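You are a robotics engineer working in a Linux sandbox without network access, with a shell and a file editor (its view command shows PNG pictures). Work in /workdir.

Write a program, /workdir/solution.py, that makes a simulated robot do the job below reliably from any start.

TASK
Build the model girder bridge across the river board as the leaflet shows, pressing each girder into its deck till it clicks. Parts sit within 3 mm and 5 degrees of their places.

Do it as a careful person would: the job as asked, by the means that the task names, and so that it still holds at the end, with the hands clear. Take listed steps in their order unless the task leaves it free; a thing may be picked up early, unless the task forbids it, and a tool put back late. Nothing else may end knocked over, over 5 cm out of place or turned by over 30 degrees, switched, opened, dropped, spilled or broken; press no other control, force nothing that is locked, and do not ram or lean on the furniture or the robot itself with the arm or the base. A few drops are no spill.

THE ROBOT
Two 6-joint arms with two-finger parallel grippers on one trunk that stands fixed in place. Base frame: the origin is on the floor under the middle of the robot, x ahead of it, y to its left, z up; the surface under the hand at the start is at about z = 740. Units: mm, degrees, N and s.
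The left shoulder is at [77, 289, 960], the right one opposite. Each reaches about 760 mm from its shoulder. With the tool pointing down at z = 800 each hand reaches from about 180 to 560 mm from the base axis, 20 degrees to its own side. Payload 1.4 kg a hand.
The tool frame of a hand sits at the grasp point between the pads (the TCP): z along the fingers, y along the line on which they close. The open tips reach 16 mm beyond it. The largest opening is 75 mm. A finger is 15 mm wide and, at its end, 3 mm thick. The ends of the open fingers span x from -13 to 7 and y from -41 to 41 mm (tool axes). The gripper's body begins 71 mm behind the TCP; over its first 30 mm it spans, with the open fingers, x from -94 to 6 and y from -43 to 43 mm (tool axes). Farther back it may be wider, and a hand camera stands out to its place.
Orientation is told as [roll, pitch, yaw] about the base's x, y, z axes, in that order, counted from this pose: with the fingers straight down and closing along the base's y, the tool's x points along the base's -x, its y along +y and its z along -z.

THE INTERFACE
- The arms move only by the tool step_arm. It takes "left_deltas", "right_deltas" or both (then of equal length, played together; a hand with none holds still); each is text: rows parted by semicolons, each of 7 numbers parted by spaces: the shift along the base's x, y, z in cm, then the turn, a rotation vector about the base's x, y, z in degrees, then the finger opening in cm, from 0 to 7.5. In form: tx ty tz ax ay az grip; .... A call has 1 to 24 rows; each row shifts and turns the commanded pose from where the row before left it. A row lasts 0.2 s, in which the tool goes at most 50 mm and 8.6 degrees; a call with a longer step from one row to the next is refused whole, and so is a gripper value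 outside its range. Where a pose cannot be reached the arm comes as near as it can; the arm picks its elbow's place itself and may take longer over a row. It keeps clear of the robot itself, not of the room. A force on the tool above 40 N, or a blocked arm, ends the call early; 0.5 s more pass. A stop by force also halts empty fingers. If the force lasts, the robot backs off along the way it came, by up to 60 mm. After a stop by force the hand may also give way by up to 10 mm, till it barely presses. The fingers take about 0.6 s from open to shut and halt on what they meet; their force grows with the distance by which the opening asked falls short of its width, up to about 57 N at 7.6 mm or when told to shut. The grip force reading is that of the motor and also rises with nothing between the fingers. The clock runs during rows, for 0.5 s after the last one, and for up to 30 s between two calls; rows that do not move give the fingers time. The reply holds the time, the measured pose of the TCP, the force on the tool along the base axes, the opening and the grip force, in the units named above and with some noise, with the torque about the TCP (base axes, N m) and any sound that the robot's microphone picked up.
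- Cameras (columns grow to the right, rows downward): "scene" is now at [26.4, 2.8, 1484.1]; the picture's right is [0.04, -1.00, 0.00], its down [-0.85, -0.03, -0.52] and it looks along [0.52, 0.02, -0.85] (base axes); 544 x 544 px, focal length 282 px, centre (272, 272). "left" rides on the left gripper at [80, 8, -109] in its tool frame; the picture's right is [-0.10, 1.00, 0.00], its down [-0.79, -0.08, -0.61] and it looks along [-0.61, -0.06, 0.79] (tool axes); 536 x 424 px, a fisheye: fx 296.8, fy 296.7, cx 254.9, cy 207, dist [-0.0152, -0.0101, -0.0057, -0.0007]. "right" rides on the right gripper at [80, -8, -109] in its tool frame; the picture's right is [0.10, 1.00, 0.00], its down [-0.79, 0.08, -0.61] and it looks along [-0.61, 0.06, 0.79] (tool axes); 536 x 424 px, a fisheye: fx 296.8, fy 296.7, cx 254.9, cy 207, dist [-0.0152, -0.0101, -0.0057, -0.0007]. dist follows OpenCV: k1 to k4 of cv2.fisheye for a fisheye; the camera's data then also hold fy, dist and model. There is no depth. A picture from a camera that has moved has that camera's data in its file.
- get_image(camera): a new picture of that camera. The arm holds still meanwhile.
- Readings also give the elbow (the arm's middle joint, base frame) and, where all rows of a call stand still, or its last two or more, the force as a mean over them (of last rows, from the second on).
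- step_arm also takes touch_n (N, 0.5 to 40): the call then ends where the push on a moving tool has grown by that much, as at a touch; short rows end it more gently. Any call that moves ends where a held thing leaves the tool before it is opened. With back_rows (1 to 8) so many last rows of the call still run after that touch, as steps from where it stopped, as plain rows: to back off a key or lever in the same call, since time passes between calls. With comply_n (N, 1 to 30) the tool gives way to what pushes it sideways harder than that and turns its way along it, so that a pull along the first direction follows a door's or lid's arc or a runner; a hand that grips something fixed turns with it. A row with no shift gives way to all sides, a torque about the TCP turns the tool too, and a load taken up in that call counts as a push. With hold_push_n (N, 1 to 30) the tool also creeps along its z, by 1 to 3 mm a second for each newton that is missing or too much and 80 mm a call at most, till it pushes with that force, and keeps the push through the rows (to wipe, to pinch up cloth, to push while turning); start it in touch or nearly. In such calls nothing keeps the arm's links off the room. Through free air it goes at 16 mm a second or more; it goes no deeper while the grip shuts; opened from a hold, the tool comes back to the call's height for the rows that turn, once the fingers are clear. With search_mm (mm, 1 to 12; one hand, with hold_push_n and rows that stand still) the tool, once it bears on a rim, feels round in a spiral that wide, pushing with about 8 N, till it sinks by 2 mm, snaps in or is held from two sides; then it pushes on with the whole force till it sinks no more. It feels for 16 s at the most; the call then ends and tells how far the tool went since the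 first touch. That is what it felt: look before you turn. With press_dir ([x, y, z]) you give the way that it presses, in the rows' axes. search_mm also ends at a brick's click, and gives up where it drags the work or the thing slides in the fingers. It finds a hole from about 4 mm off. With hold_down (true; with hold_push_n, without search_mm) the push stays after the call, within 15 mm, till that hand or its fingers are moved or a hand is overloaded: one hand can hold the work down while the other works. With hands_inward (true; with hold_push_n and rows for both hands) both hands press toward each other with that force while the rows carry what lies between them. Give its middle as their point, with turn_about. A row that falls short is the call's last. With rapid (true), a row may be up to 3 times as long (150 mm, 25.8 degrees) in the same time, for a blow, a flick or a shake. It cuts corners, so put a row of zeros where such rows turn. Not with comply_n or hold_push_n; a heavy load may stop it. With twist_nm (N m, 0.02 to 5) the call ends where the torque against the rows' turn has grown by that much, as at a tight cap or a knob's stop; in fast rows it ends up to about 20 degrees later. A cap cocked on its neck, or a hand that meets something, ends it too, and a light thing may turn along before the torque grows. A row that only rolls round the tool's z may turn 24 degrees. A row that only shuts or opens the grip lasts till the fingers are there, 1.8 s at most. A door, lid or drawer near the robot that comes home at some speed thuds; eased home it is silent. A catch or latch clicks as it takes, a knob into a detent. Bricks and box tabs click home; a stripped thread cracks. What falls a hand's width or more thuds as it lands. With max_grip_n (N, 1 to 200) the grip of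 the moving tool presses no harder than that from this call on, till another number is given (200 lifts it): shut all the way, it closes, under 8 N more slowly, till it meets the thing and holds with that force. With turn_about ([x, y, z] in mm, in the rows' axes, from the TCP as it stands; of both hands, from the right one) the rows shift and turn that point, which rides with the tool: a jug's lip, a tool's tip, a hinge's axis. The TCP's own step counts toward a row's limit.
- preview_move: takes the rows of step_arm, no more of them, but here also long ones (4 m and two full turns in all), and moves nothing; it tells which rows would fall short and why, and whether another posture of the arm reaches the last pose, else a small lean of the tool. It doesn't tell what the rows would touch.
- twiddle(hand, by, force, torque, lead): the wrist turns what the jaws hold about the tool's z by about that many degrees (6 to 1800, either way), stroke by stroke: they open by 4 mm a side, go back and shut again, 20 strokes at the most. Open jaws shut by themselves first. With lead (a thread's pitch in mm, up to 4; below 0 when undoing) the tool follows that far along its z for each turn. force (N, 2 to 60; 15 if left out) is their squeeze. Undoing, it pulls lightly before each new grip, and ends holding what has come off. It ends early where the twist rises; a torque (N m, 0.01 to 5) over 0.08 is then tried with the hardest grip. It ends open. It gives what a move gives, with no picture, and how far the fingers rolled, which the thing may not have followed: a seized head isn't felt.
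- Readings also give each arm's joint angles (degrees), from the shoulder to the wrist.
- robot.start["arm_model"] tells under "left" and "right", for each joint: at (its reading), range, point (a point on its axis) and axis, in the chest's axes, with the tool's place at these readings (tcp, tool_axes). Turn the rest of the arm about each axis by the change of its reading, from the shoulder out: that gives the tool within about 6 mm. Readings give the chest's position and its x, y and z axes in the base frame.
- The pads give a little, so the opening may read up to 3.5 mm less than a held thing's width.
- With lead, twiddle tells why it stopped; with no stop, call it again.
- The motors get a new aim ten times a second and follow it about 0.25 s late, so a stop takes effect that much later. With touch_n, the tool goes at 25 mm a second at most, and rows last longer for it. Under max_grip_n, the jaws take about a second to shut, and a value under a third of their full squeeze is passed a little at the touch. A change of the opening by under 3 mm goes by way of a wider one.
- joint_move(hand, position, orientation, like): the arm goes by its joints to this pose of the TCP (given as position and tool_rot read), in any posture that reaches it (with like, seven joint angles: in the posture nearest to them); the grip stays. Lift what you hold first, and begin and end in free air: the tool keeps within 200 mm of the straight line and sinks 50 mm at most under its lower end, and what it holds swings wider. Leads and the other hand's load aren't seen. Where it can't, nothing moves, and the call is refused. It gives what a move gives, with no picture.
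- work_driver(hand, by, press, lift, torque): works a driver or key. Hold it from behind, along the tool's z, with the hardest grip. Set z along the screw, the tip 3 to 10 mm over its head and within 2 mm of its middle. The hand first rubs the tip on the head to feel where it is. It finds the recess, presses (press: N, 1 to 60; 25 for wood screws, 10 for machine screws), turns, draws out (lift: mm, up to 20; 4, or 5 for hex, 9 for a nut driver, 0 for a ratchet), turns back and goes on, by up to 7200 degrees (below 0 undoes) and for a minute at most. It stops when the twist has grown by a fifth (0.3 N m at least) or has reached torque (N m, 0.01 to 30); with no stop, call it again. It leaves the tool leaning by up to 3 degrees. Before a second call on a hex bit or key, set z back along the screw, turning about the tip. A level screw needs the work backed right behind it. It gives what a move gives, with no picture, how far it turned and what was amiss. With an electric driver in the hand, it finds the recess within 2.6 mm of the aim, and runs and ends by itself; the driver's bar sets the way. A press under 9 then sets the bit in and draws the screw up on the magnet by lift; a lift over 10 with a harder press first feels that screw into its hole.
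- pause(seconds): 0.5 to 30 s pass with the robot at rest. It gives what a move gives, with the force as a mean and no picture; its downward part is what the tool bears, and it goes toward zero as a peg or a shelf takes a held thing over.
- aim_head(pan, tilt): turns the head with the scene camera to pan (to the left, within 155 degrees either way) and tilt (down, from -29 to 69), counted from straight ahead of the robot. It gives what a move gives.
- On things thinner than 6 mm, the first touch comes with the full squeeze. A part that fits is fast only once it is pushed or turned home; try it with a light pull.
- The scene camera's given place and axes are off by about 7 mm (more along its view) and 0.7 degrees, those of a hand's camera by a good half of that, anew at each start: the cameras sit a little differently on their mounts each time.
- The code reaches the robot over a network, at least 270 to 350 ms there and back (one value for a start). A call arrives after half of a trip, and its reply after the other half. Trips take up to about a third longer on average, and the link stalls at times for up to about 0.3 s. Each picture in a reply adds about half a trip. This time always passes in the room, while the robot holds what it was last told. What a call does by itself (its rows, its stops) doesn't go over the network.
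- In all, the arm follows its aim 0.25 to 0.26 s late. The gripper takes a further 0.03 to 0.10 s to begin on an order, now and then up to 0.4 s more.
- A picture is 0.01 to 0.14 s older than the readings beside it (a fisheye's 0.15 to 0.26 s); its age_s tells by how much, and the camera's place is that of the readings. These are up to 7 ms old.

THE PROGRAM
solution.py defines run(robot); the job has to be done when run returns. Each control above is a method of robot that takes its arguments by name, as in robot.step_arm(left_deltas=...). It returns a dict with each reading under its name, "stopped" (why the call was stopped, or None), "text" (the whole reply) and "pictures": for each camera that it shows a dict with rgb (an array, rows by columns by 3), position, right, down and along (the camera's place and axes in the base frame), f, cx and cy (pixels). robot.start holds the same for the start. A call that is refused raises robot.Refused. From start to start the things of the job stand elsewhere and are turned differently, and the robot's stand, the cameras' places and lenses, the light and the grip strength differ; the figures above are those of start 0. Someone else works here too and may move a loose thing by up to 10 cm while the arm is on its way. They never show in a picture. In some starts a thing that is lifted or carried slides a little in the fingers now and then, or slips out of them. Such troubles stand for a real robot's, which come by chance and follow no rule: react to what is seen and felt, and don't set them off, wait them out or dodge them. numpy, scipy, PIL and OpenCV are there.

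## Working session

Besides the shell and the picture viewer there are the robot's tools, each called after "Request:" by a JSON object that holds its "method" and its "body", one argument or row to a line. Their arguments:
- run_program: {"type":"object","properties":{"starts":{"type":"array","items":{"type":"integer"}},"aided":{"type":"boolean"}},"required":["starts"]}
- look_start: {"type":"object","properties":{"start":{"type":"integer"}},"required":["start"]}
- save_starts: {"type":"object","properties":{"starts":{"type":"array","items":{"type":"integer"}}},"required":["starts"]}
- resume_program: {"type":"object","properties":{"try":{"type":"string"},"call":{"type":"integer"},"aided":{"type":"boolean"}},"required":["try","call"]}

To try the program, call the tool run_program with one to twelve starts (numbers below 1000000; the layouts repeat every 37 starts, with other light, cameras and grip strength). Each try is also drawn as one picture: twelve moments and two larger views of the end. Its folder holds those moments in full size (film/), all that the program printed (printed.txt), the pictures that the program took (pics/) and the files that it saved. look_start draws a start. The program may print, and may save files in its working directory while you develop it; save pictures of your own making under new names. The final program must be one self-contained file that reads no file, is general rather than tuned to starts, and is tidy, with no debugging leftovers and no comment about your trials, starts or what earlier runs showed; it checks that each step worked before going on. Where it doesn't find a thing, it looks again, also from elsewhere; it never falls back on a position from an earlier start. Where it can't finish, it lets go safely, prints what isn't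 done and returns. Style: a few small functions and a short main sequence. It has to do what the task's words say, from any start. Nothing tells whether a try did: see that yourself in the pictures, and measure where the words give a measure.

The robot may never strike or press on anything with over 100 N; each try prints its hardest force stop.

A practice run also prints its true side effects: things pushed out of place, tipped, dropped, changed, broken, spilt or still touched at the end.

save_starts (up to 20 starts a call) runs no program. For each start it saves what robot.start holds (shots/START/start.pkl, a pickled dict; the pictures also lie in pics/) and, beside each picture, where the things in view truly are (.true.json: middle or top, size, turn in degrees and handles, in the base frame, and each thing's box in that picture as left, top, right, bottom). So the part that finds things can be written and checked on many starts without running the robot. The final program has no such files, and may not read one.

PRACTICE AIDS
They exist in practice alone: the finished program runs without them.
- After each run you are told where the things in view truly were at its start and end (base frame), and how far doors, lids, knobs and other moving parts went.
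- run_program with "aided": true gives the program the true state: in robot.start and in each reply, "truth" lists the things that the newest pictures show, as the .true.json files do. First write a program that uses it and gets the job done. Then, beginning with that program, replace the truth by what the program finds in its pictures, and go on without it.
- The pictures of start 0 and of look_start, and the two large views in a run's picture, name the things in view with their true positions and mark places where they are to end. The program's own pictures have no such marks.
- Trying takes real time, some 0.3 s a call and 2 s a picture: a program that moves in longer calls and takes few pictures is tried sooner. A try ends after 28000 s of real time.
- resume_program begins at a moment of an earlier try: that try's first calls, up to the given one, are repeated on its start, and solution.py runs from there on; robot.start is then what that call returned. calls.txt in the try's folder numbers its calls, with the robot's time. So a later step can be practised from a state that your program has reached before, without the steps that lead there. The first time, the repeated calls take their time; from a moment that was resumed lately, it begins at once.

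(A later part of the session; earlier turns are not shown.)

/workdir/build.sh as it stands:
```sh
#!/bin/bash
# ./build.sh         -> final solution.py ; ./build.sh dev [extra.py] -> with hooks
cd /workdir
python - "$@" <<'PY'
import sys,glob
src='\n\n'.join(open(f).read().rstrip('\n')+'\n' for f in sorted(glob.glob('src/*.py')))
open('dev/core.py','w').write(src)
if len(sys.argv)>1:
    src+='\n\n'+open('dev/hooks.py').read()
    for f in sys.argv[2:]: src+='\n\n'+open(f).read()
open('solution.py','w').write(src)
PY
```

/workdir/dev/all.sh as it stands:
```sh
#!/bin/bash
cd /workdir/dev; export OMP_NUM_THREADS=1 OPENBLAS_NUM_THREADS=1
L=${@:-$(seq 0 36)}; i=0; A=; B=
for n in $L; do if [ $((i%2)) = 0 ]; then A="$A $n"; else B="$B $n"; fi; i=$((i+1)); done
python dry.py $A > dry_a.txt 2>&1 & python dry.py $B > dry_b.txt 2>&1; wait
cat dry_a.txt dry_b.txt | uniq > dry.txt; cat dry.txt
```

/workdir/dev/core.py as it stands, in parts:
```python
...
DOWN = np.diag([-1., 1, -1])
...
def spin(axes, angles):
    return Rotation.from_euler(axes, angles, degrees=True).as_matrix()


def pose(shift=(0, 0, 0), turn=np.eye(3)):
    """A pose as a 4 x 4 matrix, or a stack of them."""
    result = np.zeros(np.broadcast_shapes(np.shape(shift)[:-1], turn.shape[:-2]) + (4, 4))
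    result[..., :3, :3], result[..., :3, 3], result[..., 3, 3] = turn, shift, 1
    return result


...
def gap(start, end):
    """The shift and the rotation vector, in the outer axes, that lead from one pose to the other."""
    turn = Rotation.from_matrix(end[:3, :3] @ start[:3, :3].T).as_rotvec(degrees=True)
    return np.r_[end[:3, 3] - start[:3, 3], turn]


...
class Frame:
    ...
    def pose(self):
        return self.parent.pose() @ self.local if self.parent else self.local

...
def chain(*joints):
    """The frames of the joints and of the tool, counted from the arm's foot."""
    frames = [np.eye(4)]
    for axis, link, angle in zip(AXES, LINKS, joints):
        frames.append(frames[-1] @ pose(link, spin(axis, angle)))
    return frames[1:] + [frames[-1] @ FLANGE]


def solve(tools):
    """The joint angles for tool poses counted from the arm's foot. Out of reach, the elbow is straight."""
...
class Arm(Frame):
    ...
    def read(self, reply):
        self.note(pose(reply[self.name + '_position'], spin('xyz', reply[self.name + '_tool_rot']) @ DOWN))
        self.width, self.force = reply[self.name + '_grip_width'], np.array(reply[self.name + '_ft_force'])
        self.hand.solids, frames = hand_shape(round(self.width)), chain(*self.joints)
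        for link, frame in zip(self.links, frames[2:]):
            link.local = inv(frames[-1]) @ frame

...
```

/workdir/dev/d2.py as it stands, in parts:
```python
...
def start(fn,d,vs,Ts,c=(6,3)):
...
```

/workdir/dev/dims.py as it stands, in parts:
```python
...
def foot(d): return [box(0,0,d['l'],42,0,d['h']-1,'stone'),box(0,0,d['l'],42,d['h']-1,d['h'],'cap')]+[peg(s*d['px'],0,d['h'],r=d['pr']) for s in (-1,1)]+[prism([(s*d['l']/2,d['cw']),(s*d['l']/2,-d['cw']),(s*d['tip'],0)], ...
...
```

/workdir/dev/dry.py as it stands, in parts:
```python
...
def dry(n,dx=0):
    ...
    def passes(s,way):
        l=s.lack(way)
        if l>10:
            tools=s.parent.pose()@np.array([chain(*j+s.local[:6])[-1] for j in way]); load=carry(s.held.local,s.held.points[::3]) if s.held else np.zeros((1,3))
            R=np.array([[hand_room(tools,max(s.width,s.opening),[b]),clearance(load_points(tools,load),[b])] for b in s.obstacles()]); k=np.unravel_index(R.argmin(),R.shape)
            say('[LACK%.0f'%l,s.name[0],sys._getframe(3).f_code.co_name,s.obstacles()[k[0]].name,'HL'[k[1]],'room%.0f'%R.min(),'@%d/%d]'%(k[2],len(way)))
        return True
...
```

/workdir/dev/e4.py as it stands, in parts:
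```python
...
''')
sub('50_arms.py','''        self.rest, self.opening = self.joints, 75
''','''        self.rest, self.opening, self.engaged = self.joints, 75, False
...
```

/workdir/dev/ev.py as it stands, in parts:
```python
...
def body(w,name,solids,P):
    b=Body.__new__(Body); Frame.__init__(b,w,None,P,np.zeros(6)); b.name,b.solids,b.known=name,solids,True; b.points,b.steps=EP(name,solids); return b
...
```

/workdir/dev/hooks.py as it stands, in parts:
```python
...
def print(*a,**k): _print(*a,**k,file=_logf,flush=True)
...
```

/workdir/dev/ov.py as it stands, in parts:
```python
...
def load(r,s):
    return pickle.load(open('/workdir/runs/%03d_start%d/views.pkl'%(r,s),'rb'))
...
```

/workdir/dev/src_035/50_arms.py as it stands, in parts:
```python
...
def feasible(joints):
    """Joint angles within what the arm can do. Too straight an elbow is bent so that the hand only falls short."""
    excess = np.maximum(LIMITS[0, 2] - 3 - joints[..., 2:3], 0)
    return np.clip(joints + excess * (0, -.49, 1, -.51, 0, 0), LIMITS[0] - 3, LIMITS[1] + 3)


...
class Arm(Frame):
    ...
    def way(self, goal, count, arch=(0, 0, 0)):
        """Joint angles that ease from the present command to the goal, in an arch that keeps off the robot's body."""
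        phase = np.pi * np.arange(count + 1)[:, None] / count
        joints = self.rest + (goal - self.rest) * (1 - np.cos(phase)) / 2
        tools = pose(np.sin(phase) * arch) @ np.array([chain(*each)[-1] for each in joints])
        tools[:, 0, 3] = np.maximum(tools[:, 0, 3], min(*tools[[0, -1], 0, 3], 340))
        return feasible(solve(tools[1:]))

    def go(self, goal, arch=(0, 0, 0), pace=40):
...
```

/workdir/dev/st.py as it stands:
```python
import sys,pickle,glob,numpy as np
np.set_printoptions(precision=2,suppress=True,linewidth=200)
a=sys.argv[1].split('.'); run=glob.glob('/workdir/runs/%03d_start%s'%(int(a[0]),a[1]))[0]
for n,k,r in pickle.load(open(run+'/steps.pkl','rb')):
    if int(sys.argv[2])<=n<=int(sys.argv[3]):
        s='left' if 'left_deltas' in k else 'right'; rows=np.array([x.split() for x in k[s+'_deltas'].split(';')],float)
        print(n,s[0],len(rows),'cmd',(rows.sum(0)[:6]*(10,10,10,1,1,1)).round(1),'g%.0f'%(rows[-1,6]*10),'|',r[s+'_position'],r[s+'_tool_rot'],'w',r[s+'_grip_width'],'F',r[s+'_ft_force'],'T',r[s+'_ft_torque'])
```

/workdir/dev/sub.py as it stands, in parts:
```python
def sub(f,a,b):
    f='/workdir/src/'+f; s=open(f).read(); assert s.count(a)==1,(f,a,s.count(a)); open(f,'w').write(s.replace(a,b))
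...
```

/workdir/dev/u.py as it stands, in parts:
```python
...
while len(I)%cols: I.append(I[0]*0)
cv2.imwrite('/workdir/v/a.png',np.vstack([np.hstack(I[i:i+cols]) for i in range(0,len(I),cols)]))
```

```bash
cd /workdir/dev && cat > sw2.py <<'EOF'
from core import *
import pickle,glob
np.set_printoptions(precision=1,suppress=True,linewidth=200)
out=[]
for run in sorted(glob.glob('/workdir/runs/044_*'))+sorted(glob.glob('/workdir/runs/03[0134]_*')):
    try: steps=pickle.load(open(run+'/steps.pkl','rb'))
    except Exception: continue
    last=None
    for i,(n,k,r) in enumerate(steps):
        s='left' if 'left_deltas' in k else 'right'; foot=pose((60,300 if s=='left' else -300,960))
        P=lambda r:pose(r[s+'_position'],spin('xyz',r[s+'_tool_rot'])@DOWN)
        rows=np.array([x.split() for x in k[s+'_deltas'].split(';')],float)
        if len(rows)==24 and i and len(steps[i-1][1].get(s+'_deltas','').split(';'))<24 and not r['stopped']:
            T=P(steps[i-1][2])
            for x in rows: T=pose(T[:3,3]+10*x[:3],Rotation.from_rotvec(x[3:6],degrees=True).as_matrix()@T[:3,:3])
            d=gap(T,P(r)); out.append((norm(d[:3]),run[-13:],n,s,d,solve(inv(foot)@T),solve(inv(foot)@P(r)),r[s+'_ft_torque']))
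out.sort(key=lambda t:-t[0])
print(len(out),np.percentile([o[0] for o in out],[50,90,99]))
for o in out[:25]: print('%.0f'%o[0],*o[1:])
q=np.array([o[5] for o in out]); print('share beyond 78',(np.abs(q[:,3:5])>78).mean(0))
print(pickle.load(open('/workdir/runs/044_start1028/start.pkl','rb'))['arm_model']['right'])
EOF
python sw2.py
```

```text
783 [2.3 4.  7.7]
29 044_start1029 495 right [27.6  6.2  4.   1.3 -6.1  0.8] [ 10.5  57.3 -62.1  84.8 -12.2  32.7] [ 10.5  59.2 -66.4  80.8 -11.8  32.1] [0.17, -0.67, 0.0]
27 044_start1028 601 right [26.5  3.5  3.4  0.8 -6.   0. ] [  8.1  53.  -61.   86.   11.3 -13.8] [  8.1  54.5 -64.2  81.7  11.3 -13.9] [0.1, -0.73, -0.05]
25 044_start1030 682 left [ 20.1 -13.8   3.2  -3.6  -4.7  -0.2] [-38.   58.3 -61.   86.   -8.4 -55.9] [-37.9  59.1 -63.   81.3  -8.4 -55.6] [-0.42, -0.51, -0.07]
19 044_start1028 660 left [10.7 15.3  1.9  4.5  1.8 -0. ] [31.6  3.7  9.6 73.9 -2.3 -1.6] [30.4  6.6  5.8 73.9  2.6 -2.5] [0.05, 0.03, 0.02]
15 s/030_start72 641 left [ -4.  -12.2  -7.6  -2.4   3.1  -1.8] [36.4  4.5  8.2 73.9  0.5 -1.8] [34.8  5.9  9.1 75.7  0.4 -1.6] [-0.02, -0.01, 0.03]
13 s/030_start72 625 left [ -0.1 -10.2  -8.2  -2.5   1.4  -1.6] [35.9  4.6  8.  74.9  1.6 -2.5] [34.8  5.7  9.1 75.3  0.4 -2.1] [-0.06, 0.03, 0.06]
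8 s/030_start62 483 right [-7.3  0.1 -3.7 -0.1  0.5 -1.8] [ 25.5  22.4 -20.9  46.4 -12.5  15.1] [ 26.2  21.4 -19.   46.5 -14.1  17.1] [0.0, 0.06, 0.0]
8 s/031_start43 159 left [ 0.8  3.8  6.9  0.5 -0.3 -0.3] [-44.1  37.   -1.4  17.1  34.3 -31.9] [-43.8  36.   -1.2  17.5  34.4 -31. ] [-0.04, 0.03, -0.09]
8 s/031_start43 492 right [ 0.9  6.1  4.5  0.2  0.2 -0.1] [ 23.6  48.1 -18.7  61.  -27.9 -82.4] [ 24.2  48.9 -21.4  63.4 -27.7 -81.6] [0.03, 0.04, -0.03]
6 044_start1035 169 left [ 3.1  4.4  3.2 -0.4  0.1  0.2] [  3.   47.  -19.8  58.9 -30.2  73.7] [  3.7  47.9 -22.   60.6 -30.5  74.1] [0.05, -0.03, -0.01]
6 s/031_start69 580 right [ 1.4 -1.2  5.7 -0.6 -0.7 -0.4] [-19.5  46.  -23.1  63.2 -13.   74.5] [-19.5  45.2 -23.   63.1 -13.4  74.9] [-0.01, -0.02, -0.03]
6 044_start1027 173 left [ 1.2  2.1  5.4  0.1 -0.2  0.5] [ 22.8  54.8 -28.   26.3 -19.9  31.1] [ 22.9  54.6 -28.8  26.9 -19.6  30.8] [0.02, 0.07, 0.05]
6 s/030_start73 138 left [-3.3  2.8  3.8 -0.   0.1 -0.4] [-36.6  48.7 -25.5  43.4  19.3 -37.2] [-36.5  47.3 -23.9  43.2  19.  -36.8] [-0.04, 0.04, -0.05]
6 033_start1004 661 left [ 4.4  1.9  3.2  0.5 -0.4  0.2] [29.9  6.5  6.1 74.7 -0.5 -3.9] [29.6  7.   4.7 75.  -0.2 -4.3] [0.04, 0.01, 0.03]
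6 044_start1029 165 right [ 1.9 -0.8  5.3 -0.1  0.3 -0.3] [ 24.9  51.2 -33.2  48.9  31.  -52.2] [ 24.7  51.8 -35.5  50.8  30.9 -52. ] [-0.04, 0.07, -0.05]
6 044_start1033 677 right [ 0.9 -3.5  4.3 -0.2  0.1  0.1] [ 18.3  42.5 -29.3  73.9   4.9  45.1] [ 18.   42.7 -30.6  75.2   4.8  44.5] [-0.04, -0.07, 0.06]
5 033_start1003 212 left [-0.6 -3.1  4.5 -0.   0.2 -0.2] [ 23.5  12.3  37.   36.4  14.8 -79.6] [ 23.   11.5  36.7  37.8  14.8 -79.9] [-0.06, -0.01, -0.04]
5 044_start1030 386 left [ 2.9  1.6  4.   0.3 -0.1 -0.5] [-24.8  35.8 -16.9  66.3   1.9 -43.8] [-24.6  36.3 -18.6  67.5   2.2 -43.1] [0.0, -0.1, -0.04]
5 s/030_start73 554 right [-2.  -0.3  4.7 -0.6  0.   0.5] [ 61.7  48.2 -25.2   9.7 -50.   49.4] [ 61.8  47.7 -25.5  10.6 -49.8  48.7] [-0.04, 0.03, 0.04]
5 033_start1011 369 left [-1.7 -0.5  4.8  0.3  0.6 -0.4] [  7.5  43.9 -21.8  72.1 -60.4  98.2] [  7.4  44.2 -23.5  74.5 -60.1  98.7] [0.06, 0.06, 0.02]
5 044_start1033 539 left [ 1.5 -1.8  4.5  0.7 -0.2 -0.2] [14.8  5.7  4.8 50.6 -2.9 29.2] [14.2  5.6  4.  51.1 -2.2 29.1] [-0.01, -0.03, -0.04]
5 s/030_start69 426 left [-5.  -0.2 -0.1 -0.1 -0.   0.5] [-27.1  19.9  19.1  59.   18.1  54.4] [-27.4  19.3  20.   59.   17.9  53.5] [-0.03, 0.04, 0.01]
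5 s/031_start70 692 left [-1.9  0.5  4.5 -0.   1.2 -0.1] [-37.7  12.4 -10.2  56.2  25.  -30.5] [-37.5  13.1 -12.7  58.9  24.1 -30.6] [-0.05, 0.08, 0.01]
5 033_start1004 628 right [ 0.9  4.8  0.2  0.8 -0.5 -0.3] [ 14.1  48.8 -15.5  62.6 -36.8 -70.2] [ 14.5  48.9 -16.1  62.9 -36.1 -69.5] [0.01, 0.02, -0.04]
5 ns/034_start6 230 left [-0.6  2.9  3.9  1.5  0.4 -1. ] [-51.3  29.7  21.7 -17.3  48.9 -23.5] [-51.1  28.8  22.  -16.5  48.3 -21.7] [0.06, 0.11, -0.03]
share beyond 78 [0.1 0. ]
{'at': [-40.43, 4.62, 0.0, 103.95, 71.23, 90.36, -40.21], 'range': [[-148.0, 173.0], [-88.0, 118.0], [0.0, 0.0], [2.0, 175.0], [-88.0, 88.0], [2.0, 178.0], [-118.0, 118.0]], 'point': [[60.0, -300.0, -40.9], [75.2, -313.0, 0.0], [75.2, -313.0, 0.0], [91.4, -326.7, 263.1], [282.8, -489.7, 242.0], [313.0, -515.5, 168.1], [282.9, -490.2, 132.7]], 'axis': [[0.0, 0.0, 1.0], [0.6485, 0.7612, 0.0], [0.0, 0.0, 0.0], [0.6485, 0.7612, 0.0], [0.6485, 0.7612, 0.0], [-0.7612, 0.6485, -0.0034], [-0.0015, -0.0071, -1.0]], 'slides': [False, False, False, False, False, False, False], 'tcp': [238.7, -490.9, 1.8], 'tool_axes': [[-1.0, 0.0038, 0.0015], [0.0038, 1.0, -0.0071], [-0.0015, -0.0071, -1.0]]}
```

```bash
cd /workdir/dev && cat > sw3.py <<'EOF'
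import pickle,glob,numpy as np
np.set_printoptions(precision=1,suppress=True,linewidth=200)
for run in sorted(glob.glob('/workdir/runs/044_*'))+sorted(glob.glob('/workdir/runs/03[013]_*')):
    try: steps=pickle.load(open(run+'/steps.pkl','rb'))
    except Exception: continue
    out=[]
    for s in 'left','right':
        q=np.array([r[s+'_joint angles'] for n,k,r in steps]); T=np.array([r[s+'_ft_torque'] for n,k,r in steps])
        i=q[:,4].argmax(); out+=[s,q[i,4],'T%.2f'%np.linalg.norm(T[i]),'n>78:',(q[:,4]>78).sum(),'|']
    print(run[-13:],*out)
EOF
python sw3.py
```

```text
044_start1024 left 86.1 T0.04 n>78: 6 | right 75.8 T0.05 n>78: 0 |
044_start1025 left 87.0 T0.07 n>78: 13 | right 74.9 T0.08 n>78: 0 |
044_start1026 left 74.8 T0.04 n>78: 0 | right 87.7 T0.07 n>78: 7 |
044_start1027 left 85.6 T0.09 n>78: 10 | right 78.3 T0.05 n>78: 1 |
044_start1028 left 77.4 T0.05 n>78: 0 | right 81.7 T0.74 n>78: 2 |
044_start1029 left 84.1 T0.11 n>78: 5 | right 82.0 T0.06 n>78: 2 |
044_start1030 left 85.1 T0.03 n>78: 15 | right 78.1 T0.07 n>78: 1 |
044_start1031 left 82.0 T0.06 n>78: 2 | right 80.9 T0.07 n>78: 8 |
044_start1032 left 80.2 T0.05 n>78: 1 | right 87.7 T0.07 n>78: 2 |
044_start1033 left 85.9 T0.05 n>78: 4 | right 81.0 T0.07 n>78: 3 |
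044_start1034 left 81.7 T0.03 n>78: 4 | right 87.6 T0.08 n>78: 9 |
044_start1035 left 87.0 T0.09 n>78: 13 | right 78.0 T0.09 n>78: 0 |
s/030_start43 left 81.7 T0.03 n>78: 10 | right 85.0 T0.06 n>78: 5 |
s/030_start50 left 78.8 T0.07 n>78: 7 | right 81.4 T0.01 n>78: 25 |
s/030_start62 left 84.8 T0.05 n>78: 5 | right 81.8 T0.09 n>78: 7 |
s/030_start69 left 83.9 T0.04 n>78: 85 | right 78.8 T0.04 n>78: 4 |
s/030_start70 left 78.2 T0.06 n>78: 1 | right 82.5 T0.03 n>78: 11 |
s/030_start71 left 81.7 T0.02 n>78: 8 | right 82.0 T0.01 n>78: 7 |
s/030_start72 left 85.2 T0.05 n>78: 30 | right 81.9 T0.05 n>78: 36 |
s/030_start73 left 88.6 T0.06 n>78: 19 | right 81.4 T0.04 n>78: 7 |
s/031_start43 left 82.3 T0.03 n>78: 18 | right 81.0 T0.03 n>78: 9 |
s/031_start50 left 81.2 T0.07 n>78: 7 | right 88.1 T0.04 n>78: 15 |
s/031_start69 left 84.2 T0.05 n>78: 153 | right 85.7 T0.06 n>78: 95 |
s/031_start70 left 82.1 T0.04 n>78: 5 | right 82.4 T0.03 n>78: 12 |
033_start1003 left 75.6 T0.03 n>78: 0 | right 87.8 T0.05 n>78: 5 |
033_start1004 left 85.2 T0.04 n>78: 3 | right 79.4 T0.06 n>78: 1 |
033_start1009 left 81.5 T0.10 n>78: 3 | right 86.3 T0.06 n>78: 7 |
033_start1011 left 80.8 T0.06 n>78: 2 | right 75.7 T0.04 n>78: 0 |
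```

```bash
cd /workdir/dev && cat > sw3.py <<'EOF'
from core import *
import pickle,glob
import matplotlib; matplotlib.use('Agg'); import matplotlib.pyplot as plt
np.set_printoptions(precision=1,suppress=True,linewidth=200)
R=[]
for run in sorted(glob.glob('/workdir/runs/044_*'))+sorted(glob.glob('/workdir/runs/0[23]*')):
    try: steps=pickle.load(open(run+'/steps.pkl','rb'))
    except Exception: continue
    for n,k,r in steps:
        s='left' if 'left_deltas' in k else 'right'; foot=pose((60,300 if s=='left' else -300,960))
        if r[s+'_joint angles'][4]<74: continue
        P=pose(r[s+'_position'],spin('xyz',r[s+'_tool_rot'])@DOWN); q=solve(inv(foot)@P); fr=foot@chain(*q)[3]
        M=(np.array(r[s+'_ft_torque'])+np.cross((P[:3,3]-fr[:3,3])/1000,r[s+'_ft_force']))@fr[:3,1]
        R.append((*q,M,n,run[-14:],s))
A=np.array([r[:7] for r in R]); print(len(A))
for r in sorted(R,key=lambda r:r[6])[:30]: print(np.array(r[:6]),'%.2f'%r[6],*r[7:])
f,ax=plt.subplots(1,3,figsize=(16,6))
for a,j in zip(ax,(4,5,2)):
    o=np.argsort(-A[:,6]); a.scatter(A[o,j],A[o,3],c=np.clip(A[o,6],-1,.2),s=14,cmap='jet_r'); a.set_xlabel('joint %d'%(j+1)); a.set_ylabel('wrist pitch')
plt.tight_layout(); plt.savefig('/workdir/v/a.png',dpi=80)
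EOF
python sw3.py
```

```text
Traceback (most recent call last):
  File "/workdir/dev/sw3.py", line 3, in <module>
    import matplotlib; matplotlib.use('Agg'); import matplotlib.pyplot as plt
    ^^^^^^^^^^^^^^^^^
ModuleNotFoundError: No module named 'matplotlib'
```

```bash
cd /workdir/dev && sed -i '/matplotlib/d;/^f,ax/,$d' sw3.py && cat >> sw3.py <<'EOF'
print('free, high pitch')
B=A[(A[:,3]>82.5)&(A[:,6]>-.4)]
for r in B[np.argsort(np.abs(B[:,4]))][:25]: print(r[:6],'%.2f'%r[6])
print('free, straight elbow')
B=A[(A[:,2]<-50)&(A[:,6]>-.4)]
for r in B[np.argsort(-B[:,3])][:15]: print(r[:6],'%.2f'%r[6])
EOF
python sw3.py
```

```text
2213
[  6.9  56.7 -46.1  75.2  -8.2   2.5] -2.54 440 /044_start1026 right
[  5.4  53.6 -38.9  77.1 -12.8  -0.5] -2.23 425 /044_start1031 right
[ 15.2  60.3 -55.8  78.1  27.4 106.1] -2.19 445 ns/028_start25 right
[  0.4  49.7 -35.4  76.2  17.8 -31.2] -2.19 504 ns/029_start11 right
[ -7.2  55.1 -41.3  74.1 -21.4  76. ] -2.18 396 ns/026_start26 left
[ -0.9  57.9 -49.7  80.8 -30.5  82.7] -2.17 386 ns/024_start26 left
[ 23.3  38.2 -33.   76.3   3.5   2.2] -2.14 540 ns/028_start21 right
[  9.1  54.8 -53.   77.3  -3.1  31.8] -2.11 758 /033_start1004 right
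[  8.3  53.7 -57.2  79.7   8.8  -8. ] -2.10 543 uns/027_start5 right
[-22.7  67.3 -61.3  74.2  -0.2 -29.2] -2.06 254 uns/027_start8 left
[ 10.   52.1 -42.8  74.   17.8 -20.1] -2.05 408 ns/028_start28 right
[ 15.2  58.  -54.4  78.9  27.4 106.5] -2.04 450 ns/028_start25 right
[-12.2  62.3 -54.2  81.9  21.7  73.3] -2.04 595 uns/027_start1 right
[ 15.2  60.2 -55.7  78.   27.4 106.1] -2.03 446 ns/028_start25 right
[-11.1  59.7 -63.1  87.4   3.3  -5.9] -1.95 431 ns/029_start27 right
[ 15.2  56.6 -53.5  79.2  27.3 106.9] -1.94 452 ns/028_start25 right
[ -1.9  45.6 -30.2  76.4 -38.5  85.5] -1.90 378 ns/029_start22 left
[ 15.2  56.6 -53.6  79.3  27.3 106.9] -1.89 451 ns/028_start25 right
[ 25.   44.6 -38.7  76.9  17.2 -64.8] -1.89 574 uns/028_start4 right
[-43.2  54.5 -40.1  80.8  -3.4 -10.5] -1.87 658 ns/026_start31 left
[-20.6  49.  -32.4  75.1  24.  -19.2] -1.85 151 ns/024_start26 left
[ -25.3   55.7  -53.5   78.3  -19.  -108.7] -1.85 683 /044_start1030 left
[ 15.4  54.3 -52.4  79.6  27.3 107.5] -1.84 455 ns/028_start25 right
[-29.4  55.9 -55.6  84.   -9.8 -59.6] -1.82 547 /044_start1029 left
[-14.3  60.1 -45.8  73.9  30.7 -88.7] -1.81 560 ns/029_start16 right
[ -2.8  61.9 -50.7  76.4 -60.4  86.1] -1.81 366 ns/028_start25 left
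[  2.   61.6 -49.3  81.8 -40.4 -77.9] -1.81 441 /044_start1030 left
[ -7.3  55.7 -41.8  74.3 -21.5  76. ] -1.78 385 ns/026_start26 left
[ 15.4  51.4 -49.8  80.5  27.5 108.2] -1.77 459 ns/028_start25 right
[ -14.2   58.   -49.2   74.   -27.  -110.1] -1.76 607 ns/029_start16 left
free, high pitch
[34.7  5.7  3.8 82.8  0.2  2.6] 0.69
[35.1  4.9 -1.4 82.5 -0.3 -0.5] 0.63
[35.2  6.3 -3.2 82.8 -0.3 -0.3] 0.63
[-32.7   5.6   2.8  82.8  -0.4   1.4] 0.65
[ 20.3  51.1 -61.3  87.8   0.4   4.6] 1.64
[ 21.1  48.3 -61.   85.9   0.4   9.7] 0.89
[35.4  6.3 -2.7 82.8 -0.5 -0.4] 0.26
[34.2  4.1  0.1 82.6 -0.6  1.1] 0.46
[33.4  5.6 -3.2 82.6  0.6  0.8] 0.83
[-33.2   6.4   2.2  84.4  -0.7   1.5] 0.35
[-35.    6.8  -0.8  82.5   0.7  -1.4] 0.58
[ 22.6  45.5 -61.9  87.8  -1.    8.8] 1.67
[-34.6   5.4  -2.6  85.9   1.    0.6] 0.45
[ 22.9  43.9 -58.6  86.   -1.    8.3] 1.93
[36.   7.8 -5.5 83.1 -1.3 -3. ] -0.01
[-34.    3.7  -1.6  82.6  -1.6  -2.6] 0.55
[-30.5   8.5   0.3  83.5  -1.6   7.1] -0.02
[34.6  6.9  2.5 83.8 -2.1 -4. ] -0.22
[ 18.6  41.7 -34.3  85.1  -2.3  11.7] 0.59
[-34.1   2.7  -0.7  82.8  -2.4  -2.2] -0.14
[-32.2   5.5   1.7  82.7  -2.4   2.3] 0.66
[35.4  7.7  2.1 83.5 -2.6 -2.4] 0.64
[ 24.9  46.8 -63.4  88.1   2.8   1.8] 1.70
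[35.9  8.4  0.9 84.1 -2.8 -2.2] 0.60
[-32.4   6.2  -3.8  86.4  -2.9   2.4] -0.37
free, straight elbow
[ 24.9  46.8 -63.4  88.1   2.8   1.8] 1.70
[ 22.6  45.5 -61.9  87.8  -1.    8.8] 1.67
[ 20.3  51.1 -61.3  87.8   0.4   4.6] 1.64
[ 19.5  46.4 -64.2  87.6   9.1  -3. ] 1.59
[  0.1  63.9 -64.9  87.6 -41.2 -84.8] 0.90
[-28.9  56.4 -52.8  87.4 -13.8 -60. ] 2.13
[ 12.3  56.6 -55.4  87.4   8.9  46.9] 1.94
[-32.3  54.2 -53.4  87.1  -7.1 -57.3] 2.13
[  3.2  69.7 -55.4  87.1 -64.3 -73.8] 0.79
[ -3.9  68.7 -64.1  86.9 -58.9  84.6] 1.38
[ 29.6  54.4 -53.7  86.3   9.3  54.6] 0.67
[ -3.7  67.2 -61.9  86.3 -58.   84.8] 1.63
[ 29.6  55.6 -56.6  86.2   8.7  55.9] 2.00
[ 22.9  43.9 -58.6  86.   -1.    8.3] 1.93
[ -2.6  71.4 -55.5  85.9  54.3  84. ] 0.81
```

```bash
cd /workdir && python dev/st.py 44.1026 434 443; echo; python dev/st.py 44.1031 420 428; echo; python dev/st.py 44.1030 680 686;echo;  python dev/st.py 44.1029 493 498; grep -n -B3 -A3 "swing right 44[01] " runs/044_start1026/log.txt | cut -c1-200
```

```text
434 r 5 cmd [0. 0. 0. 0. 0. 0.] g20 | [570.6, -28.8, 894.0] [-0.4, 40.4, -92.5] w 19.9 F [0.6, 0.5, 0.0] T [0.01, 0.03, 0.02]
435 r 6 cmd [ -0.1 -35.5  41.8  -0.1  -0.1  -0. ] g20 | [571.5, -64.7, 932.9] [-0.6, 40.0, -92.9] w 19.9 F [1.2, 0.4, -1.6] T [-0.06, -0.02, -0.02]
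438 l 23 cmd [-189.2  422.3   -3.3   -5.8   46.1   50.7] g75 | [280.0, 449.1, 969.9] [2.6, -3.6, 38.2] w 73.8 F [2.9, 1.4, 1.3] T [-0.02, 0.04, 0.02]
440 r 24 cmd [ -44.4 -202.   -57.9  -55.4  -29.8   86.6] g19 | [525.7, -265.8, 877.3] [-8.0, -4.6, 4.4] w 18.9 F [10.4, 2.2, 0.4] T [0.1, 0.02, 0.02]
441 r 23 cmd [   7.3 -159.9  -23.6  -48.8   43.8   72.2] g19 | [534.2, -425.9, 855.2] [-2.2, 49.6, 90.6] w 18.9 F [-3.4, 0.3, 1.2] T [0.05, 0.05, -0.01]
443 r 4 cmd [  0.7 -23.7 -19.2  -0.6  -0.6  -0.3] g19 | [534.1, -450.3, 836.2] [-3.2, 50.3, 89.6] w 18.9 F [-3.4, -0.7, 1.1] T [0.08, 0.02, -0.03]

420 r 6 cmd [  1.3 -34.7  42.8   0.1   0.    0. ] g20 | [557.4, -60.6, 929.0] [-5.9, 37.5, -95.4] w 20.3 F [-1.7, 0.3, -1.9] T [-0.05, -0.02, -0.03]
423 l 22 cmd [-189.2  388.7   25.3   -9.1   45.    52.1] g75 | [262.8, 434.8, 974.3] [-1.8, 3.5, 37.8] w 73.4 F [3.2, 1.7, 1.6] T [0.01, 0.02, 0.01]
425 r 24 cmd [ -61.9 -236.4  -52.1  -50.3  -23.2   93.5] g19 | [494.6, -296.2, 877.7] [-12.8, 2.0, 5.9] w 19.0 F [9.6, 1.6, 0.4] T [-0.02, 0.02, -0.02]
426 r 21 cmd [ -12.1 -154.5  -23.3  -35.5   45.    65.2] g19 | [481.5, -451.0, 856.8] [-0.3, 50.8, 85.1] w 19.0 F [-4.6, 0.3, 1.9] T [0.03, 0.0, -0.02]
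428 r 4 cmd [ -0.1 -23.3 -19.9  -0.4   0.3  -0.1] g19 | [480.5, -474.4, 837.7] [-0.2, 51.0, 85.0] w 19.0 F [-0.6, 0.6, 2.8] T [0.05, 0.02, -0.06]

682 l 24 cmd [111.4 -48.8 140.9 -24.6  -7.5 113.6] g0 | [428.2, -62.9, 939.0] [-15.1, -0.3, 16.8] w 57.1 F [2.1, -2.0, -1.2] T [-0.42, -0.51, -0.07]
683 l 18 cmd [ 95.3  35.4  10.6 -10.6  17.4  62.1] g0 | [503.8, -13.0, 947.1] [-3.3, 20.9, 81.2] w 57.1 F [7.9, -3.4, 1.3] T [0.06, 0.02, -0.01]
685 r 21 cmd [131.1 401.9  22.8  -4.6 -45.2  55.2] g75 | [411.8, -30.2, 999.0] [-0.1, -49.4, 19.7] w 74.9 F [0.4, 0.3, 1.6] T [-0.05, 0.01, 0.06]

493 l 21 cmd [-150.   382.2    6.3   -7.5   44.6   52. ] g75 | [271.9, 454.8, 972.2] [-0.7, -0.9, 41.5] w 73.6 F [0.7, -0.7, 1.4] T [0.0, 0.03, 0.02]
495 r 24 cmd [  22.9 -228.4    3.5  -29.8   22.7 -112.8] g19 | [568.3, -217.0, 942.9] [-1.0, -20.1, -23.1] w 18.8 F [3.8, 0.5, -3.2] T [0.17, -0.67, 0.0]
496 r 19 cmd [  13.3 -155.8  -76.1  -22.9  -18.9  -64. ] g19 | [553.9, -379.0, 864.9] [1.1, -41.2, -90.5] w 18.8 F [-1.6, -0.1, 0.2] T [0.07, 0.04, 0.01]
498 r 4 cmd [ -2.3 -19.9 -23.5  -0.9  -0.2  -0.8] g19 | [550.5, -397.8, 841.5] [1.8, -42.2, -92.3] w 18.8 F [5.8, 0.9, -0.6] T [0.05, 0.0, 0.0]
383-== install girder [-23.5 0 2] call 436 t 852.0 cpu 208
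384-  take girder right 84 3.4 [0 -24 67] [0 -0.6 0.8] [0.1 -0.8 -0.6]
385-  swing left 438 at [270 440 975] miss [-0.6 0.3 2.5 -0.5 -0.4 0] q [33 5 11 70 3 -5]
386:  swing right 441 at [536.2 -424.5 853.1] miss [0.3 -0.7 -3.1 -0.3 -0.5 -0.2] q [4 56 -17 52 -50 -88]
387-  #442 rack ok 0.57/75 0.57/75 0.57/75 0.09/-209 0.35/-46 0.57/75 0.05/-279 0.18/-141 0.34/-46 d[-0.3 -2 1.6 -0.3 -0.2 -0.1] err[0.7 0.7 0.5 0.6]
388-  #442 girder ok 0.69/20 0.70/20 0.70/20 d[0 0 0 0 0 0] err[0.7 1.2 0.4 0.6]
389-  move right 443 calls 1 miss [0.9 0.9 -0.4 0.1 0 0] F [-3.4 -0.7 1.1] q3 -14
```

```bash
cd /workdir/dev && sed -i "s#runs/03\[0134\]_\*#runs/0[23]*#; /^for o in out\[:25\]/,\$d" sw2.py && cat >> sw2.py <<'EOF'
S=[o for o in out if o[5][2]<-47 or o[5][3]>79]
for o in sorted(S,key=lambda o:(o[5][2]<-47,o[5][3]))[-75:]: print('%3.0f'%o[0],o[1],o[2],o[3][0],'cmd',o[5],'d',(o[6]-o[5]).round(1),'T%.2f'%norm(o[7]))
EOF
python sw2.py
```

```text
1894 [2.3 3.9 6. ]
  1 s/029_start11 584 l cmd [29.8 11.7 -1.1 83.3 -6.6  7.9] d [-0.   0.2  0.1 -0.  -0.3  0.4] T0.10
  4 s/030_start43 444 r cmd [ 18.6  40.5 -31.9  83.7  -1.9  11.7] d [ 0.   1.2 -2.4  1.3 -0.4  0.1] T0.06
  4 033_start1004 625 l cmd [ 29.1  13.2  -8.7  83.8 -10.    6.1] d [-0.5  0.1 -0.  -0.3 -0.5 -0.1] T0.11
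  1 s/030_start72 529 l cmd [ 29.2  15.7 -12.9  85.9  -9.6  10.3] d [ 0.1 -0.5  0.8 -0.8 -0.7  0.4] T0.05
  2 044_start1024 519 l cmd [28.7 13.2 -7.9 86.  -8.3 12.5] d [ 0.2  0.2  0.1  0.1 -0.2  0.5] T0.04
  2 s/028_start21 506 l cmd [ 28.9  18.1 -17.4  86.  -14.8  17.6] d [-0.  -0.3  0.9 -0.6 -0.3  0. ] T0.09
  2 s/029_start11 458 l cmd [ 27.6  17.2 -13.7  86.  -11.1  11.6] d [-0.2 -0.5  0.7 -0.9 -0.1  0.1] T0.05
  3 s/027_start24 436 l cmd [ 28.   17.  -13.3  86.  -10.1  14.1] d [-0.2 -0.   0.4 -0.7 -0.4  0.3] T0.02
  2 s/026_start10 492 l cmd [ 27.3  18.4 -17.4  86.  -13.7  15.4] d [-0.1  0.4 -0.5  0.1 -0.1  0.4] T0.04
  3 044_start1033 644 l cmd [29.8 12.7 -7.5 86.  -9.8 13.7] d [ 0.1  0.7 -0.4 -0.1 -0.5  0.4] T0.05
  1 ns/028_start2 239 l cmd [  7.6  34.4 -34.5  86.    9.3  34.1] d [-0.   0.1 -0.4  0.3  0.  -0.4] T0.07
  3 ns/028_start9 480 r cmd [ -0.9  47.1 -40.5  86.    7.4  20.7] d [ 0.1  0.3 -1.3  1.  -0.6 -0.2] T0.09
  1 044_start1025 628 l cmd [-16.6  46.5 -38.9  86.   -9.9 -50.5] d [-0.3  0.5 -1.2  1.   0.5  0.1] T0.07
  2 044_start1030 669 l cmd [-40.2  53.1 -42.1  86.   -6.2  -1.1] d [ 0.1 -0.3  0.7 -0.9 -0.1 -0.7] T0.03
  1 s/030_start73 611 l cmd [-35.4  48.6 -32.4  86.1  -6.7  -8.2] d [-0.  -0.8  1.2 -0.8 -0.1 -0.2] T0.05
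  4 s/028_start28 543 l cmd [-34.2  57.3 -45.9  86.2  -2.7  -3.6] d [-0.1  0.9 -1.   0.3 -0.2 -0.6] T0.07
  5 s/030_start62 566 r cmd [ 39.9  64.1 -54.   26.   42.  -32.3] d [-0.  -0.1 -0.9  1.1 -0.2 -0.6] T0.06
  2 s/028_start25 161 l cmd [-42.6  62.8 -49.9  47.   28.3 -41. ] d [-0.1 -1.2  2.4 -1.4 -0.3 -0.2] T0.09
  3 s/029_start22 93 l cmd [-47.4  69.5 -57.4  48.7  27.5 -41.1] d [ 0.2 -0.8  1.  -0.6 -0.1  0.2] T0.10
  4 044_start1024 160 l cmd [-42.5  64.8 -53.6  48.9  28.7 -40.9] d [ 0.2 -0.3 -0.4  0.5 -0.6  0.3] T0.09
  3 s/029_start27 258 l cmd [-43.6  68.9 -54.2  49.   21.4 -42.8] d [-0.1  0.6 -1.4  0.6 -0.2  0.4] T0.04
  4 s/028_start28 150 l cmd [-41.9  64.  -50.3  50.6  19.6 -33.8] d [ 0.1 -0.  -0.4  1.3 -0.4  0.3] T0.13
  1 s/029_start15 415 r cmd [ 41.8  54.8 -52.1  57.   30.6 -46.3] d [ 0.1  0.3 -0.7  0.7 -0.2  0.1] T0.12
  1 s/025_start31 254 l cmd [ 10.3  62.6 -50.5  67.1  29.9 -72.7] d [ 0.  -0.  -0.   0.3  0.2  0.1] T0.05
  3 044_start1033 260 l cmd [ 19.2  71.8 -55.3  71.3  40.7 -82.8] d [ 0.2 -1.5  3.4 -2.1 -0.8  0.2] T0.02
  5 s/029_start29 589 r cmd [ 10.3  51.8 -49.7  73.7  -7.5  36.2] d [ 0.3 -0.2 -0.5  0.4  0.2 -0.3] T0.07
  3 s/029_start14 537 r cmd [  8.2  52.1 -48.7  75.  -11.7  32. ] d [ 0.2 -1.5  2.4 -1.3  0.2 -0.5] T0.07
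  2 s/029_start18 317 r cmd [ 18.1  44.5 -51.   76.2   8.5   0.9] d [-0.2 -0.1 -0.2  0.2  0.   0.1] T0.02
  3 ns/028_start0 388 r cmd [ 21.8  48.5 -61.   76.3   6.7   6.6] d [-0.1  1.5 -3.6  2.  -0.3  0.4] T0.09
  6 s/026_start10 604 r cmd [ 13.   56.8 -61.   76.4  -5.   40.7] d [-0.1  2.2 -5.5  2.9  0.2 -0.9] T0.07
  3 s/028_start30 617 r cmd [ 10.3  54.  -53.9  76.6  -6.8  30.9] d [ 0.1 -0.9  1.1 -0.5  0.3 -0.6] T0.07
  1 044_start1028 220 l cmd [  7.5  63.5 -52.5  77.5 -27.9  86.9] d [ 0.1 -0.1  0.2  0.   0.2  0. ] T0.05
  1 s/029_start29 226 l cmd [  8.2  62.2 -51.7  77.8 -28.3  86.8] d [-0.   0.   0.1  0.2 -0.1  0. ] T0.07
  4 s/029_start14 358 l cmd [-26.6  56.4 -47.5  78.1   0.2 -48.4] d [ 0.   0.2 -1.3  0.6  0.4  0.4] T0.09
  3 033_start1004 758 r cmd [  8.8  55.7 -54.8  78.1  -3.   32.2] d [ 0.3 -1.   1.8 -0.8 -0.  -0.4] T0.09
  2 s/031_start70 591 r cmd [  3.6  52.4 -47.3  78.3 -23.2  62. ] d [ 0.2  0.  -0.3  0.2 -0.1 -0.1] T0.02
  2 ns/027_start8 343 r cmd [ 24.6  59.6 -47.5  78.6  13.5  63.1] d [ 0.1 -0.9  1.5 -0.8 -0.2 -0.8] T0.13
  4 ns/027_start5 543 r cmd [  8.5  53.9 -56.9  78.9   8.7  -8.2] d [-0.1 -0.2 -0.3  0.8  0.1  0.2] T0.06
  2 s/031_start69 641 r cmd [  2.   73.  -54.3  79.7 -57.3 -77.7] d [ 0.1 -0.5  0.5  0.3  0.9  0.4] T0.10
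  2 ns/027_start9 454 r cmd [ -1.1  67.8 -49.7  79.8 -40.4 -78.4] d [ 0.   0.3 -1.   0.4  0.8  0.4] T0.15
  3 044_start1032 392 r cmd [ 16.   48.4 -61.   79.8   7.5   8.7] d [ 0.   1.9 -4.2  2.1 -0.3  0.4] T0.07
  1 s/027_start17 513 r cmd [ 17.5  49.2 -61.   79.9   4.5   9.1] d [ 0.1  0.3 -0.8  0.5 -0.1  0.4] T0.10
  1 s/028_start21 607 r cmd [ -0.5  52.3 -47.2  80.1  20.   25. ] d [ 0.  -1.   1.8 -1.5  0.3 -0.1] T0.05
  3 s/031_start70 468 r cmd [ 16.1  48.4 -61.   80.1   7.2   9.5] d [-0.   1.4 -3.4  1.9 -0.3  0.3] T0.03
  4 044_start1028 588 r cmd [  9.4  57.9 -61.2  80.6  -5.4  31.6] d [ 0.4  0.1 -0.9  0.4 -0.2 -0.1] T0.06
  2 ns/027_start1 595 r cmd [-12.3  62.6 -54.9  82.   22.6  73.3] d [ 0.1 -0.3  0.6 -0.1 -0.9  0.1] T0.06
  4 ns/027_start5 528 r cmd [  7.7  56.9 -61.3  82.7  -9.3  30.7] d [-0.1 -2.6  4.9 -2.3  0.5 -0.6] T0.03
  7 ns/024_start1 668 r cmd [ -8.8  56.4 -50.8  83.7  30.4 -48.3] d [ 0.1  0.6 -1.8 -0.2  0.3  0. ] T0.22
 29 044_start1029 495 r cmd [ 10.5  57.3 -62.1  84.8 -12.2  32.7] d [ 0.1  2.  -4.3 -4.1  0.3 -0.6] T0.69
  2 044_start1034 537 r cmd [  7.6  56.6 -61.   85.3   5.3  -2.3] d [-0.1  2.  -4.2  2.5 -0.3  0.3] T0.08
  2 s/029_start20 409 r cmd [-11.4  54.2 -48.1  85.4  38.2 -37.9] d [ 0.1 -0.2  0.5 -0.3  0.1  0.7] T0.06
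  2 s/029_start11 587 r cmd [ -9.6  63.2 -56.5  85.8  19.1  75. ] d [ 0.3  0.6 -0.9  0.5 -0.7  0.2] T0.06
  2 s/031_start50 487 r cmd [ 24.8  45.3 -60.1  86.    3.1   1.5] d [ 0.1  1.5 -3.3  2.1 -0.3  0.3] T0.04
  3 s/029_start20 545 r cmd [ 20.7  49.7 -58.4  86.    0.2   4.3] d [-0.4  1.4 -2.9  1.8  0.2  0.3] T0.04
 12 ns/028_start0 604 r cmd [ 29.8  52.3 -50.8  86.    7.3  57. ] d [ 0.2  0.3 -1.2 -2.  -0.4  0. ] T0.44
  3 s/026_start10 688 r cmd [ 29.6  56.1 -56.8  86.    9.4  56. ] d [-0.  -0.6  0.3  0.2 -0.6 -0.1] T0.06
 27 044_start1028 601 r cmd [  8.1  53.  -61.   86.   11.3 -13.8] d [-0.   1.5 -3.2 -4.3 -0.  -0.1] T0.74
  3 ns/028_start4 398 r cmd [ 20.9  48.6 -61.   86.    1.    9.3] d [ 0.2 -0.3 -0.  -0.1 -0.6  0.4] T0.01
 20 ns/028_start7 603 r cmd [ 29.7  59.8 -59.2  86.    9.5  55.7] d [ 0.1  0.3 -0.9 -4.5 -0.1 -0.6] T0.65
  4 033_start1003 404 r cmd [ 22.5  44.5 -59.   86.   -0.9   8.5] d [ 0.   1.  -2.9  1.8 -0.1  0.3] T0.05
 31 ns/027_start3 421 r cmd [ -0.4  50.9 -61.   86.    2.9   6.7] d [-0.2 -1.6  3.3 -9.4  0.1 -0.8] T0.94
  4 044_start1035 593 l cmd [-32.5  53.9 -52.1  86.   -7.2 -57.7] d [ 0.2  0.3 -1.3  1.1  0.1  0.4] T0.09
  6 s/028_start28 559 l cmd [-31.8  58.9 -57.   86.  -10.2 -54.5] d [-0.1  0.1 -1.  -0.6  0.7  0.4] T0.25
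  3 033_start1009 651 r cmd [ 29.6  54.9 -54.2  86.    9.5  55.1] d [-0.1 -0.5  0.5  0.3 -0.2 -0.5] T0.06
  2 044_start1026 451 r cmd [-10.9  58.9 -61.   86.    1.9  -7.5] d [-0.1  1.1 -2.4  1.7  0.  -0.5] T0.07
  3 044_start1027 683 l cmd [-32.9  57.9 -55.   86.   -9.6 -50.9] d [-0.  -0.6  0.4 -0.2  0.4  0.1] T0.09
  4 044_start1032 491 r cmd [ 19.6  45.2 -61.   86.    9.3  -3.3] d [-0.1  1.2 -3.2  1.6 -0.2  0.3] T0.07
  2 s/029_start20 507 r cmd [ 12.2  55.6 -53.   86.    9.4  47.1] d [ 0.1  0.9 -2.4  1.4 -0.4 -0.2] T0.08
  3 s/028_start30 669 l cmd [-28.9  55.8 -50.9  86.  -14.2 -60.5] d [-0.   0.6 -1.9  1.4  0.5  0.5] T0.12
  3 ns/028_start4 475 r cmd [ 22.8  44.6 -59.4  86.   -0.7   8.3] d [ 0.  -0.7  0.7 -0.  -0.3 -0. ] T0.05
  2 s/029_start27 431 r cmd [-11.   58.6 -61.   86.    3.5  -5.6] d [-0.1  1.1 -2.1  1.4 -0.2 -0.3] T0.07
  2 s/028_start21 745 r cmd [ 15.   57.  -61.   86.    5.9  -0.8] d [-0.1  1.3 -2.9  2.1 -0.2  0.5] T0.06
  2 s/029_start16 596 l cmd [-27.   61.2 -61.   86.  -13.8 -57.4] d [ 0.   0.1 -0.5  0.4  0.   0.7] T0.04
  4 044_start1029 547 l cmd [-29.8  57.7 -59.3  86.   -9.8 -60. ] d [ 0.4 -1.8  3.7 -2.  -0.   0.4] T0.11
 25 044_start1030 682 l cmd [-38.   58.3 -61.   86.   -8.4 -55.9] d [ 0.2  0.8 -2.  -4.7  0.   0.3] T0.66
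```

```bash
cd /workdir/dev && cat > e8.py <<'EOF'
from sub import *
sub('50_arms.py','''        """Joint angles that ease from the present command to the goal, in an arch that keeps off the robot's body."""
''','''        """Joint angles that ease from the present command to the goal, in an arch that keeps off the robot's body.

        The arch does not bend the wrist near its stop, where the hand would leave the planned way.
        """
''')
sub('50_arms.py','''        return feasible(solve(tools[1:]))
''','''        way = feasible(solve(tools))
        way[:, 3] = np.minimum(way[:, 3], np.maximum(joints[:, 3], 76))
        return way[1:]
''')
EOF
cat sub.py; python e8.py && cd .. && ./build.sh && cp solution.py dev/cand.py && cp dev/solution_035.py solution.py && cd dev && sed -i 's/if l>10:/if l>5:/' dry.py && SEED=1 ./all.sh 29 28 3 7 0 5 30 16 | cut -c1-900
```

```text
def sub(f,a,b):
    f='/workdir/src/'+f; s=open(f).read(); assert s.count(a)==1,(f,a,s.count(a)); open(f,'w').write(s.replace(a,b))
def between(f,a,b,new):
    f='/workdir/src/'+f; s=open(f).read(); i=s.index(a); j=s.index(b,i) if b else len(s); open(f,'w').write(s[:i]+new+s[j:])
29 x600 riv L14 drag-61 drag+17 abu L12 abu R2 abu L5 foo L10 pie L25 pie L1 dec R3 dec L2 gir R15 gir L1 (h13) gir R5 rac R1 drag-63 drag+17 gir R10 gir R2 bra L10 [LACK6 l approach girder L room16 @15/24] bra R5 rac R1 drag+18 riv L13 drag+16 | rows 2426 cpu 39
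3 x579 riv R7 drag-55 drag+17 abu L17 abu R1 abu L15 foo L15 pie R7 dec R2 dec R8 gir R6 gir R4 rac R3 drag-57 drag+17 gir R1 gir R1 bra R9 bra R9 | rows 2171 cpu 40
0 x565 riv R10 drag-47 drag+17 abu L11 abu R0 abu L8 foo L3 pie L1 dec R4 dec L2 gir R15 gir R3 rac R1 drag-55 drag+17 gir R6 gir R0 bra L5 bra R8 | rows 2146 cpu 40
30 x551 riv R7 drag-33 drag+17 abu L13 abu R3 abu L21 abu L0 foo L7 pie L3 dec R3 dec L5 gir R9 gir R2 gir R5 gir R3 bra L8 bra R5 [LACK5 r approach girder L room17 @12/24] | rows 2198 cpu 38
28 x570 riv L5 drag-58 drag+17 abu L1 abu L11 foo L3 pie L0 dec L4 dec L2 rac R34 drag-28 gir L44 gir R19 (h) gir R5 gir R19 [LACK5 r approach girder L room17 @9/24] gir R1 bra L8 bra L9 | rows 1963 cpu 42
7 x579 riv L12 drag-55 drag+17 abu L11 abu R0 abu L1 foo L3 pie L3 dec R4 dec L2 gir R15 gir L1 (h) gir R2 rac R1 drag-55 drag+17 gir R7 gir R2 bra L3 bra R13 | rows 2224 cpu 40
5 x594 riv R13 drag-55 drag+17 abu L12 abu R1 abu L0 foo L11 pie L7 dec R3 dec L4 gir R29 gir L7 (h) gir R4 rac R2 drag-62 drag+17 gir R18 gir L3 (h) gir R5 bra L13 bra R5 [LACK5 r approach girder L room17 @15/24] rac R1 drag+17 | rows 2339 cpu 37
16 x584 riv R12 drag-55 drag+17 abu L14 abu R4 abu L2 foo L10 pie L3 dec R3 dec L12 gir R18 gir L3 (h13) gir R3 rac R2 drag-55 drag+17 gir R18 gir L2 (h) rac R1 drag-28 gir R5 bra L13 bra R4 rac R1 drag+38 | rows 2433 cpu 36
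```

```bash
cd /workdir/dev && SEED=2 timeout 570 ./all.sh 1 2 4 6 8 9 10 11 12 13 14 15 17 18 19 20 21 22 23 24 25 26 27 31 32 33 | grep -o -E "^[0-9]+ x[0-9]+|\[LACK[^]]*\]|!![^|]{0,50}|FAILED.*|MISS[^]]*\]" | tr '\n' ' '
```

```text
1 x635 4 x452 [LACK6 l approach stand L room12 @0/24] 8 x597 10 x589 [LACK7 l approach leaflet L room15 @10/24] 12 x498 14 x583 17 x591 [LACK6 l approach girder L room16 @15/24] 19 x589 [LACK5 l approach girder H room17 @15/24] 21 x638 23 x482 25 x581 27 x570 32 x600 [LACK5 r guide girder H room9 @0/24] 2 x472 6 x570 9 x647 11 x594 [LACK6 l gaze hand H room16 @16/24] 13 x501 15 x483 [LACK7 l gaze hand H room15 @18/24] 18 x488 20 x587 22 x530 [LACK5 l approach girder L room17 @12/24] 24 x626 26 x584 31 x589 33 x564 
```

```bash
cd /workdir && ./build.sh && cmp solution.py dev/cand.py && cp -r src dev/src_045 && cp solution.py dev/solution_045.py && awk 'length>120' solution.py | wc -l && diff dev/solution_035.py solution.py
```

```text
0
756c756,759
<         """Joint angles that ease from the present command to the goal, in an arch that keeps off the robot's body."""
---
>         """Joint angles that ease from the present command to the goal, in an arch that keeps off the robot's body.
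> 
>         The arch does not bend the wrist near its stop, where the hand would leave the planned way.
>         """
761c764,766
<         return feasible(solve(tools[1:]))
---
>         way = feasible(solve(tools))
>         way[:, 3] = np.minimum(way[:, 3], np.maximum(joints[:, 3], 76))
>         return way[1:]
963c968,969
<         self.kind, self.seated, self.clicked = kind, False, False
---
>         self.kind = kind
>         self.seated = self.clicked = self.clings = False
1361c1367,1375
< def let_go(arm):
---
> def lever_off(arm):
>     """Rocks the open hand sideways with a light push, to free a standing part that clings to a finger."""
>     tool = raised(arm.pose(), -10)
>     for angle in 0, 12, -12, 0:
>         arm.go(arm.joints_for(tool @ pose(turn=spin('x', angle))), pace=20)
>     arm.relax()
> 
> 
> def let_go(arm, clinging=False):
1368a1383,1384
>     if clinging:
>         lever_off(arm)
1470c1486
<         let_go(arm)
---
>         let_go(arm, part.clings)
1477c1493
<                 arm.held = part
---
>                 arm.held, part.clings = part, part.name in MASONRY
```

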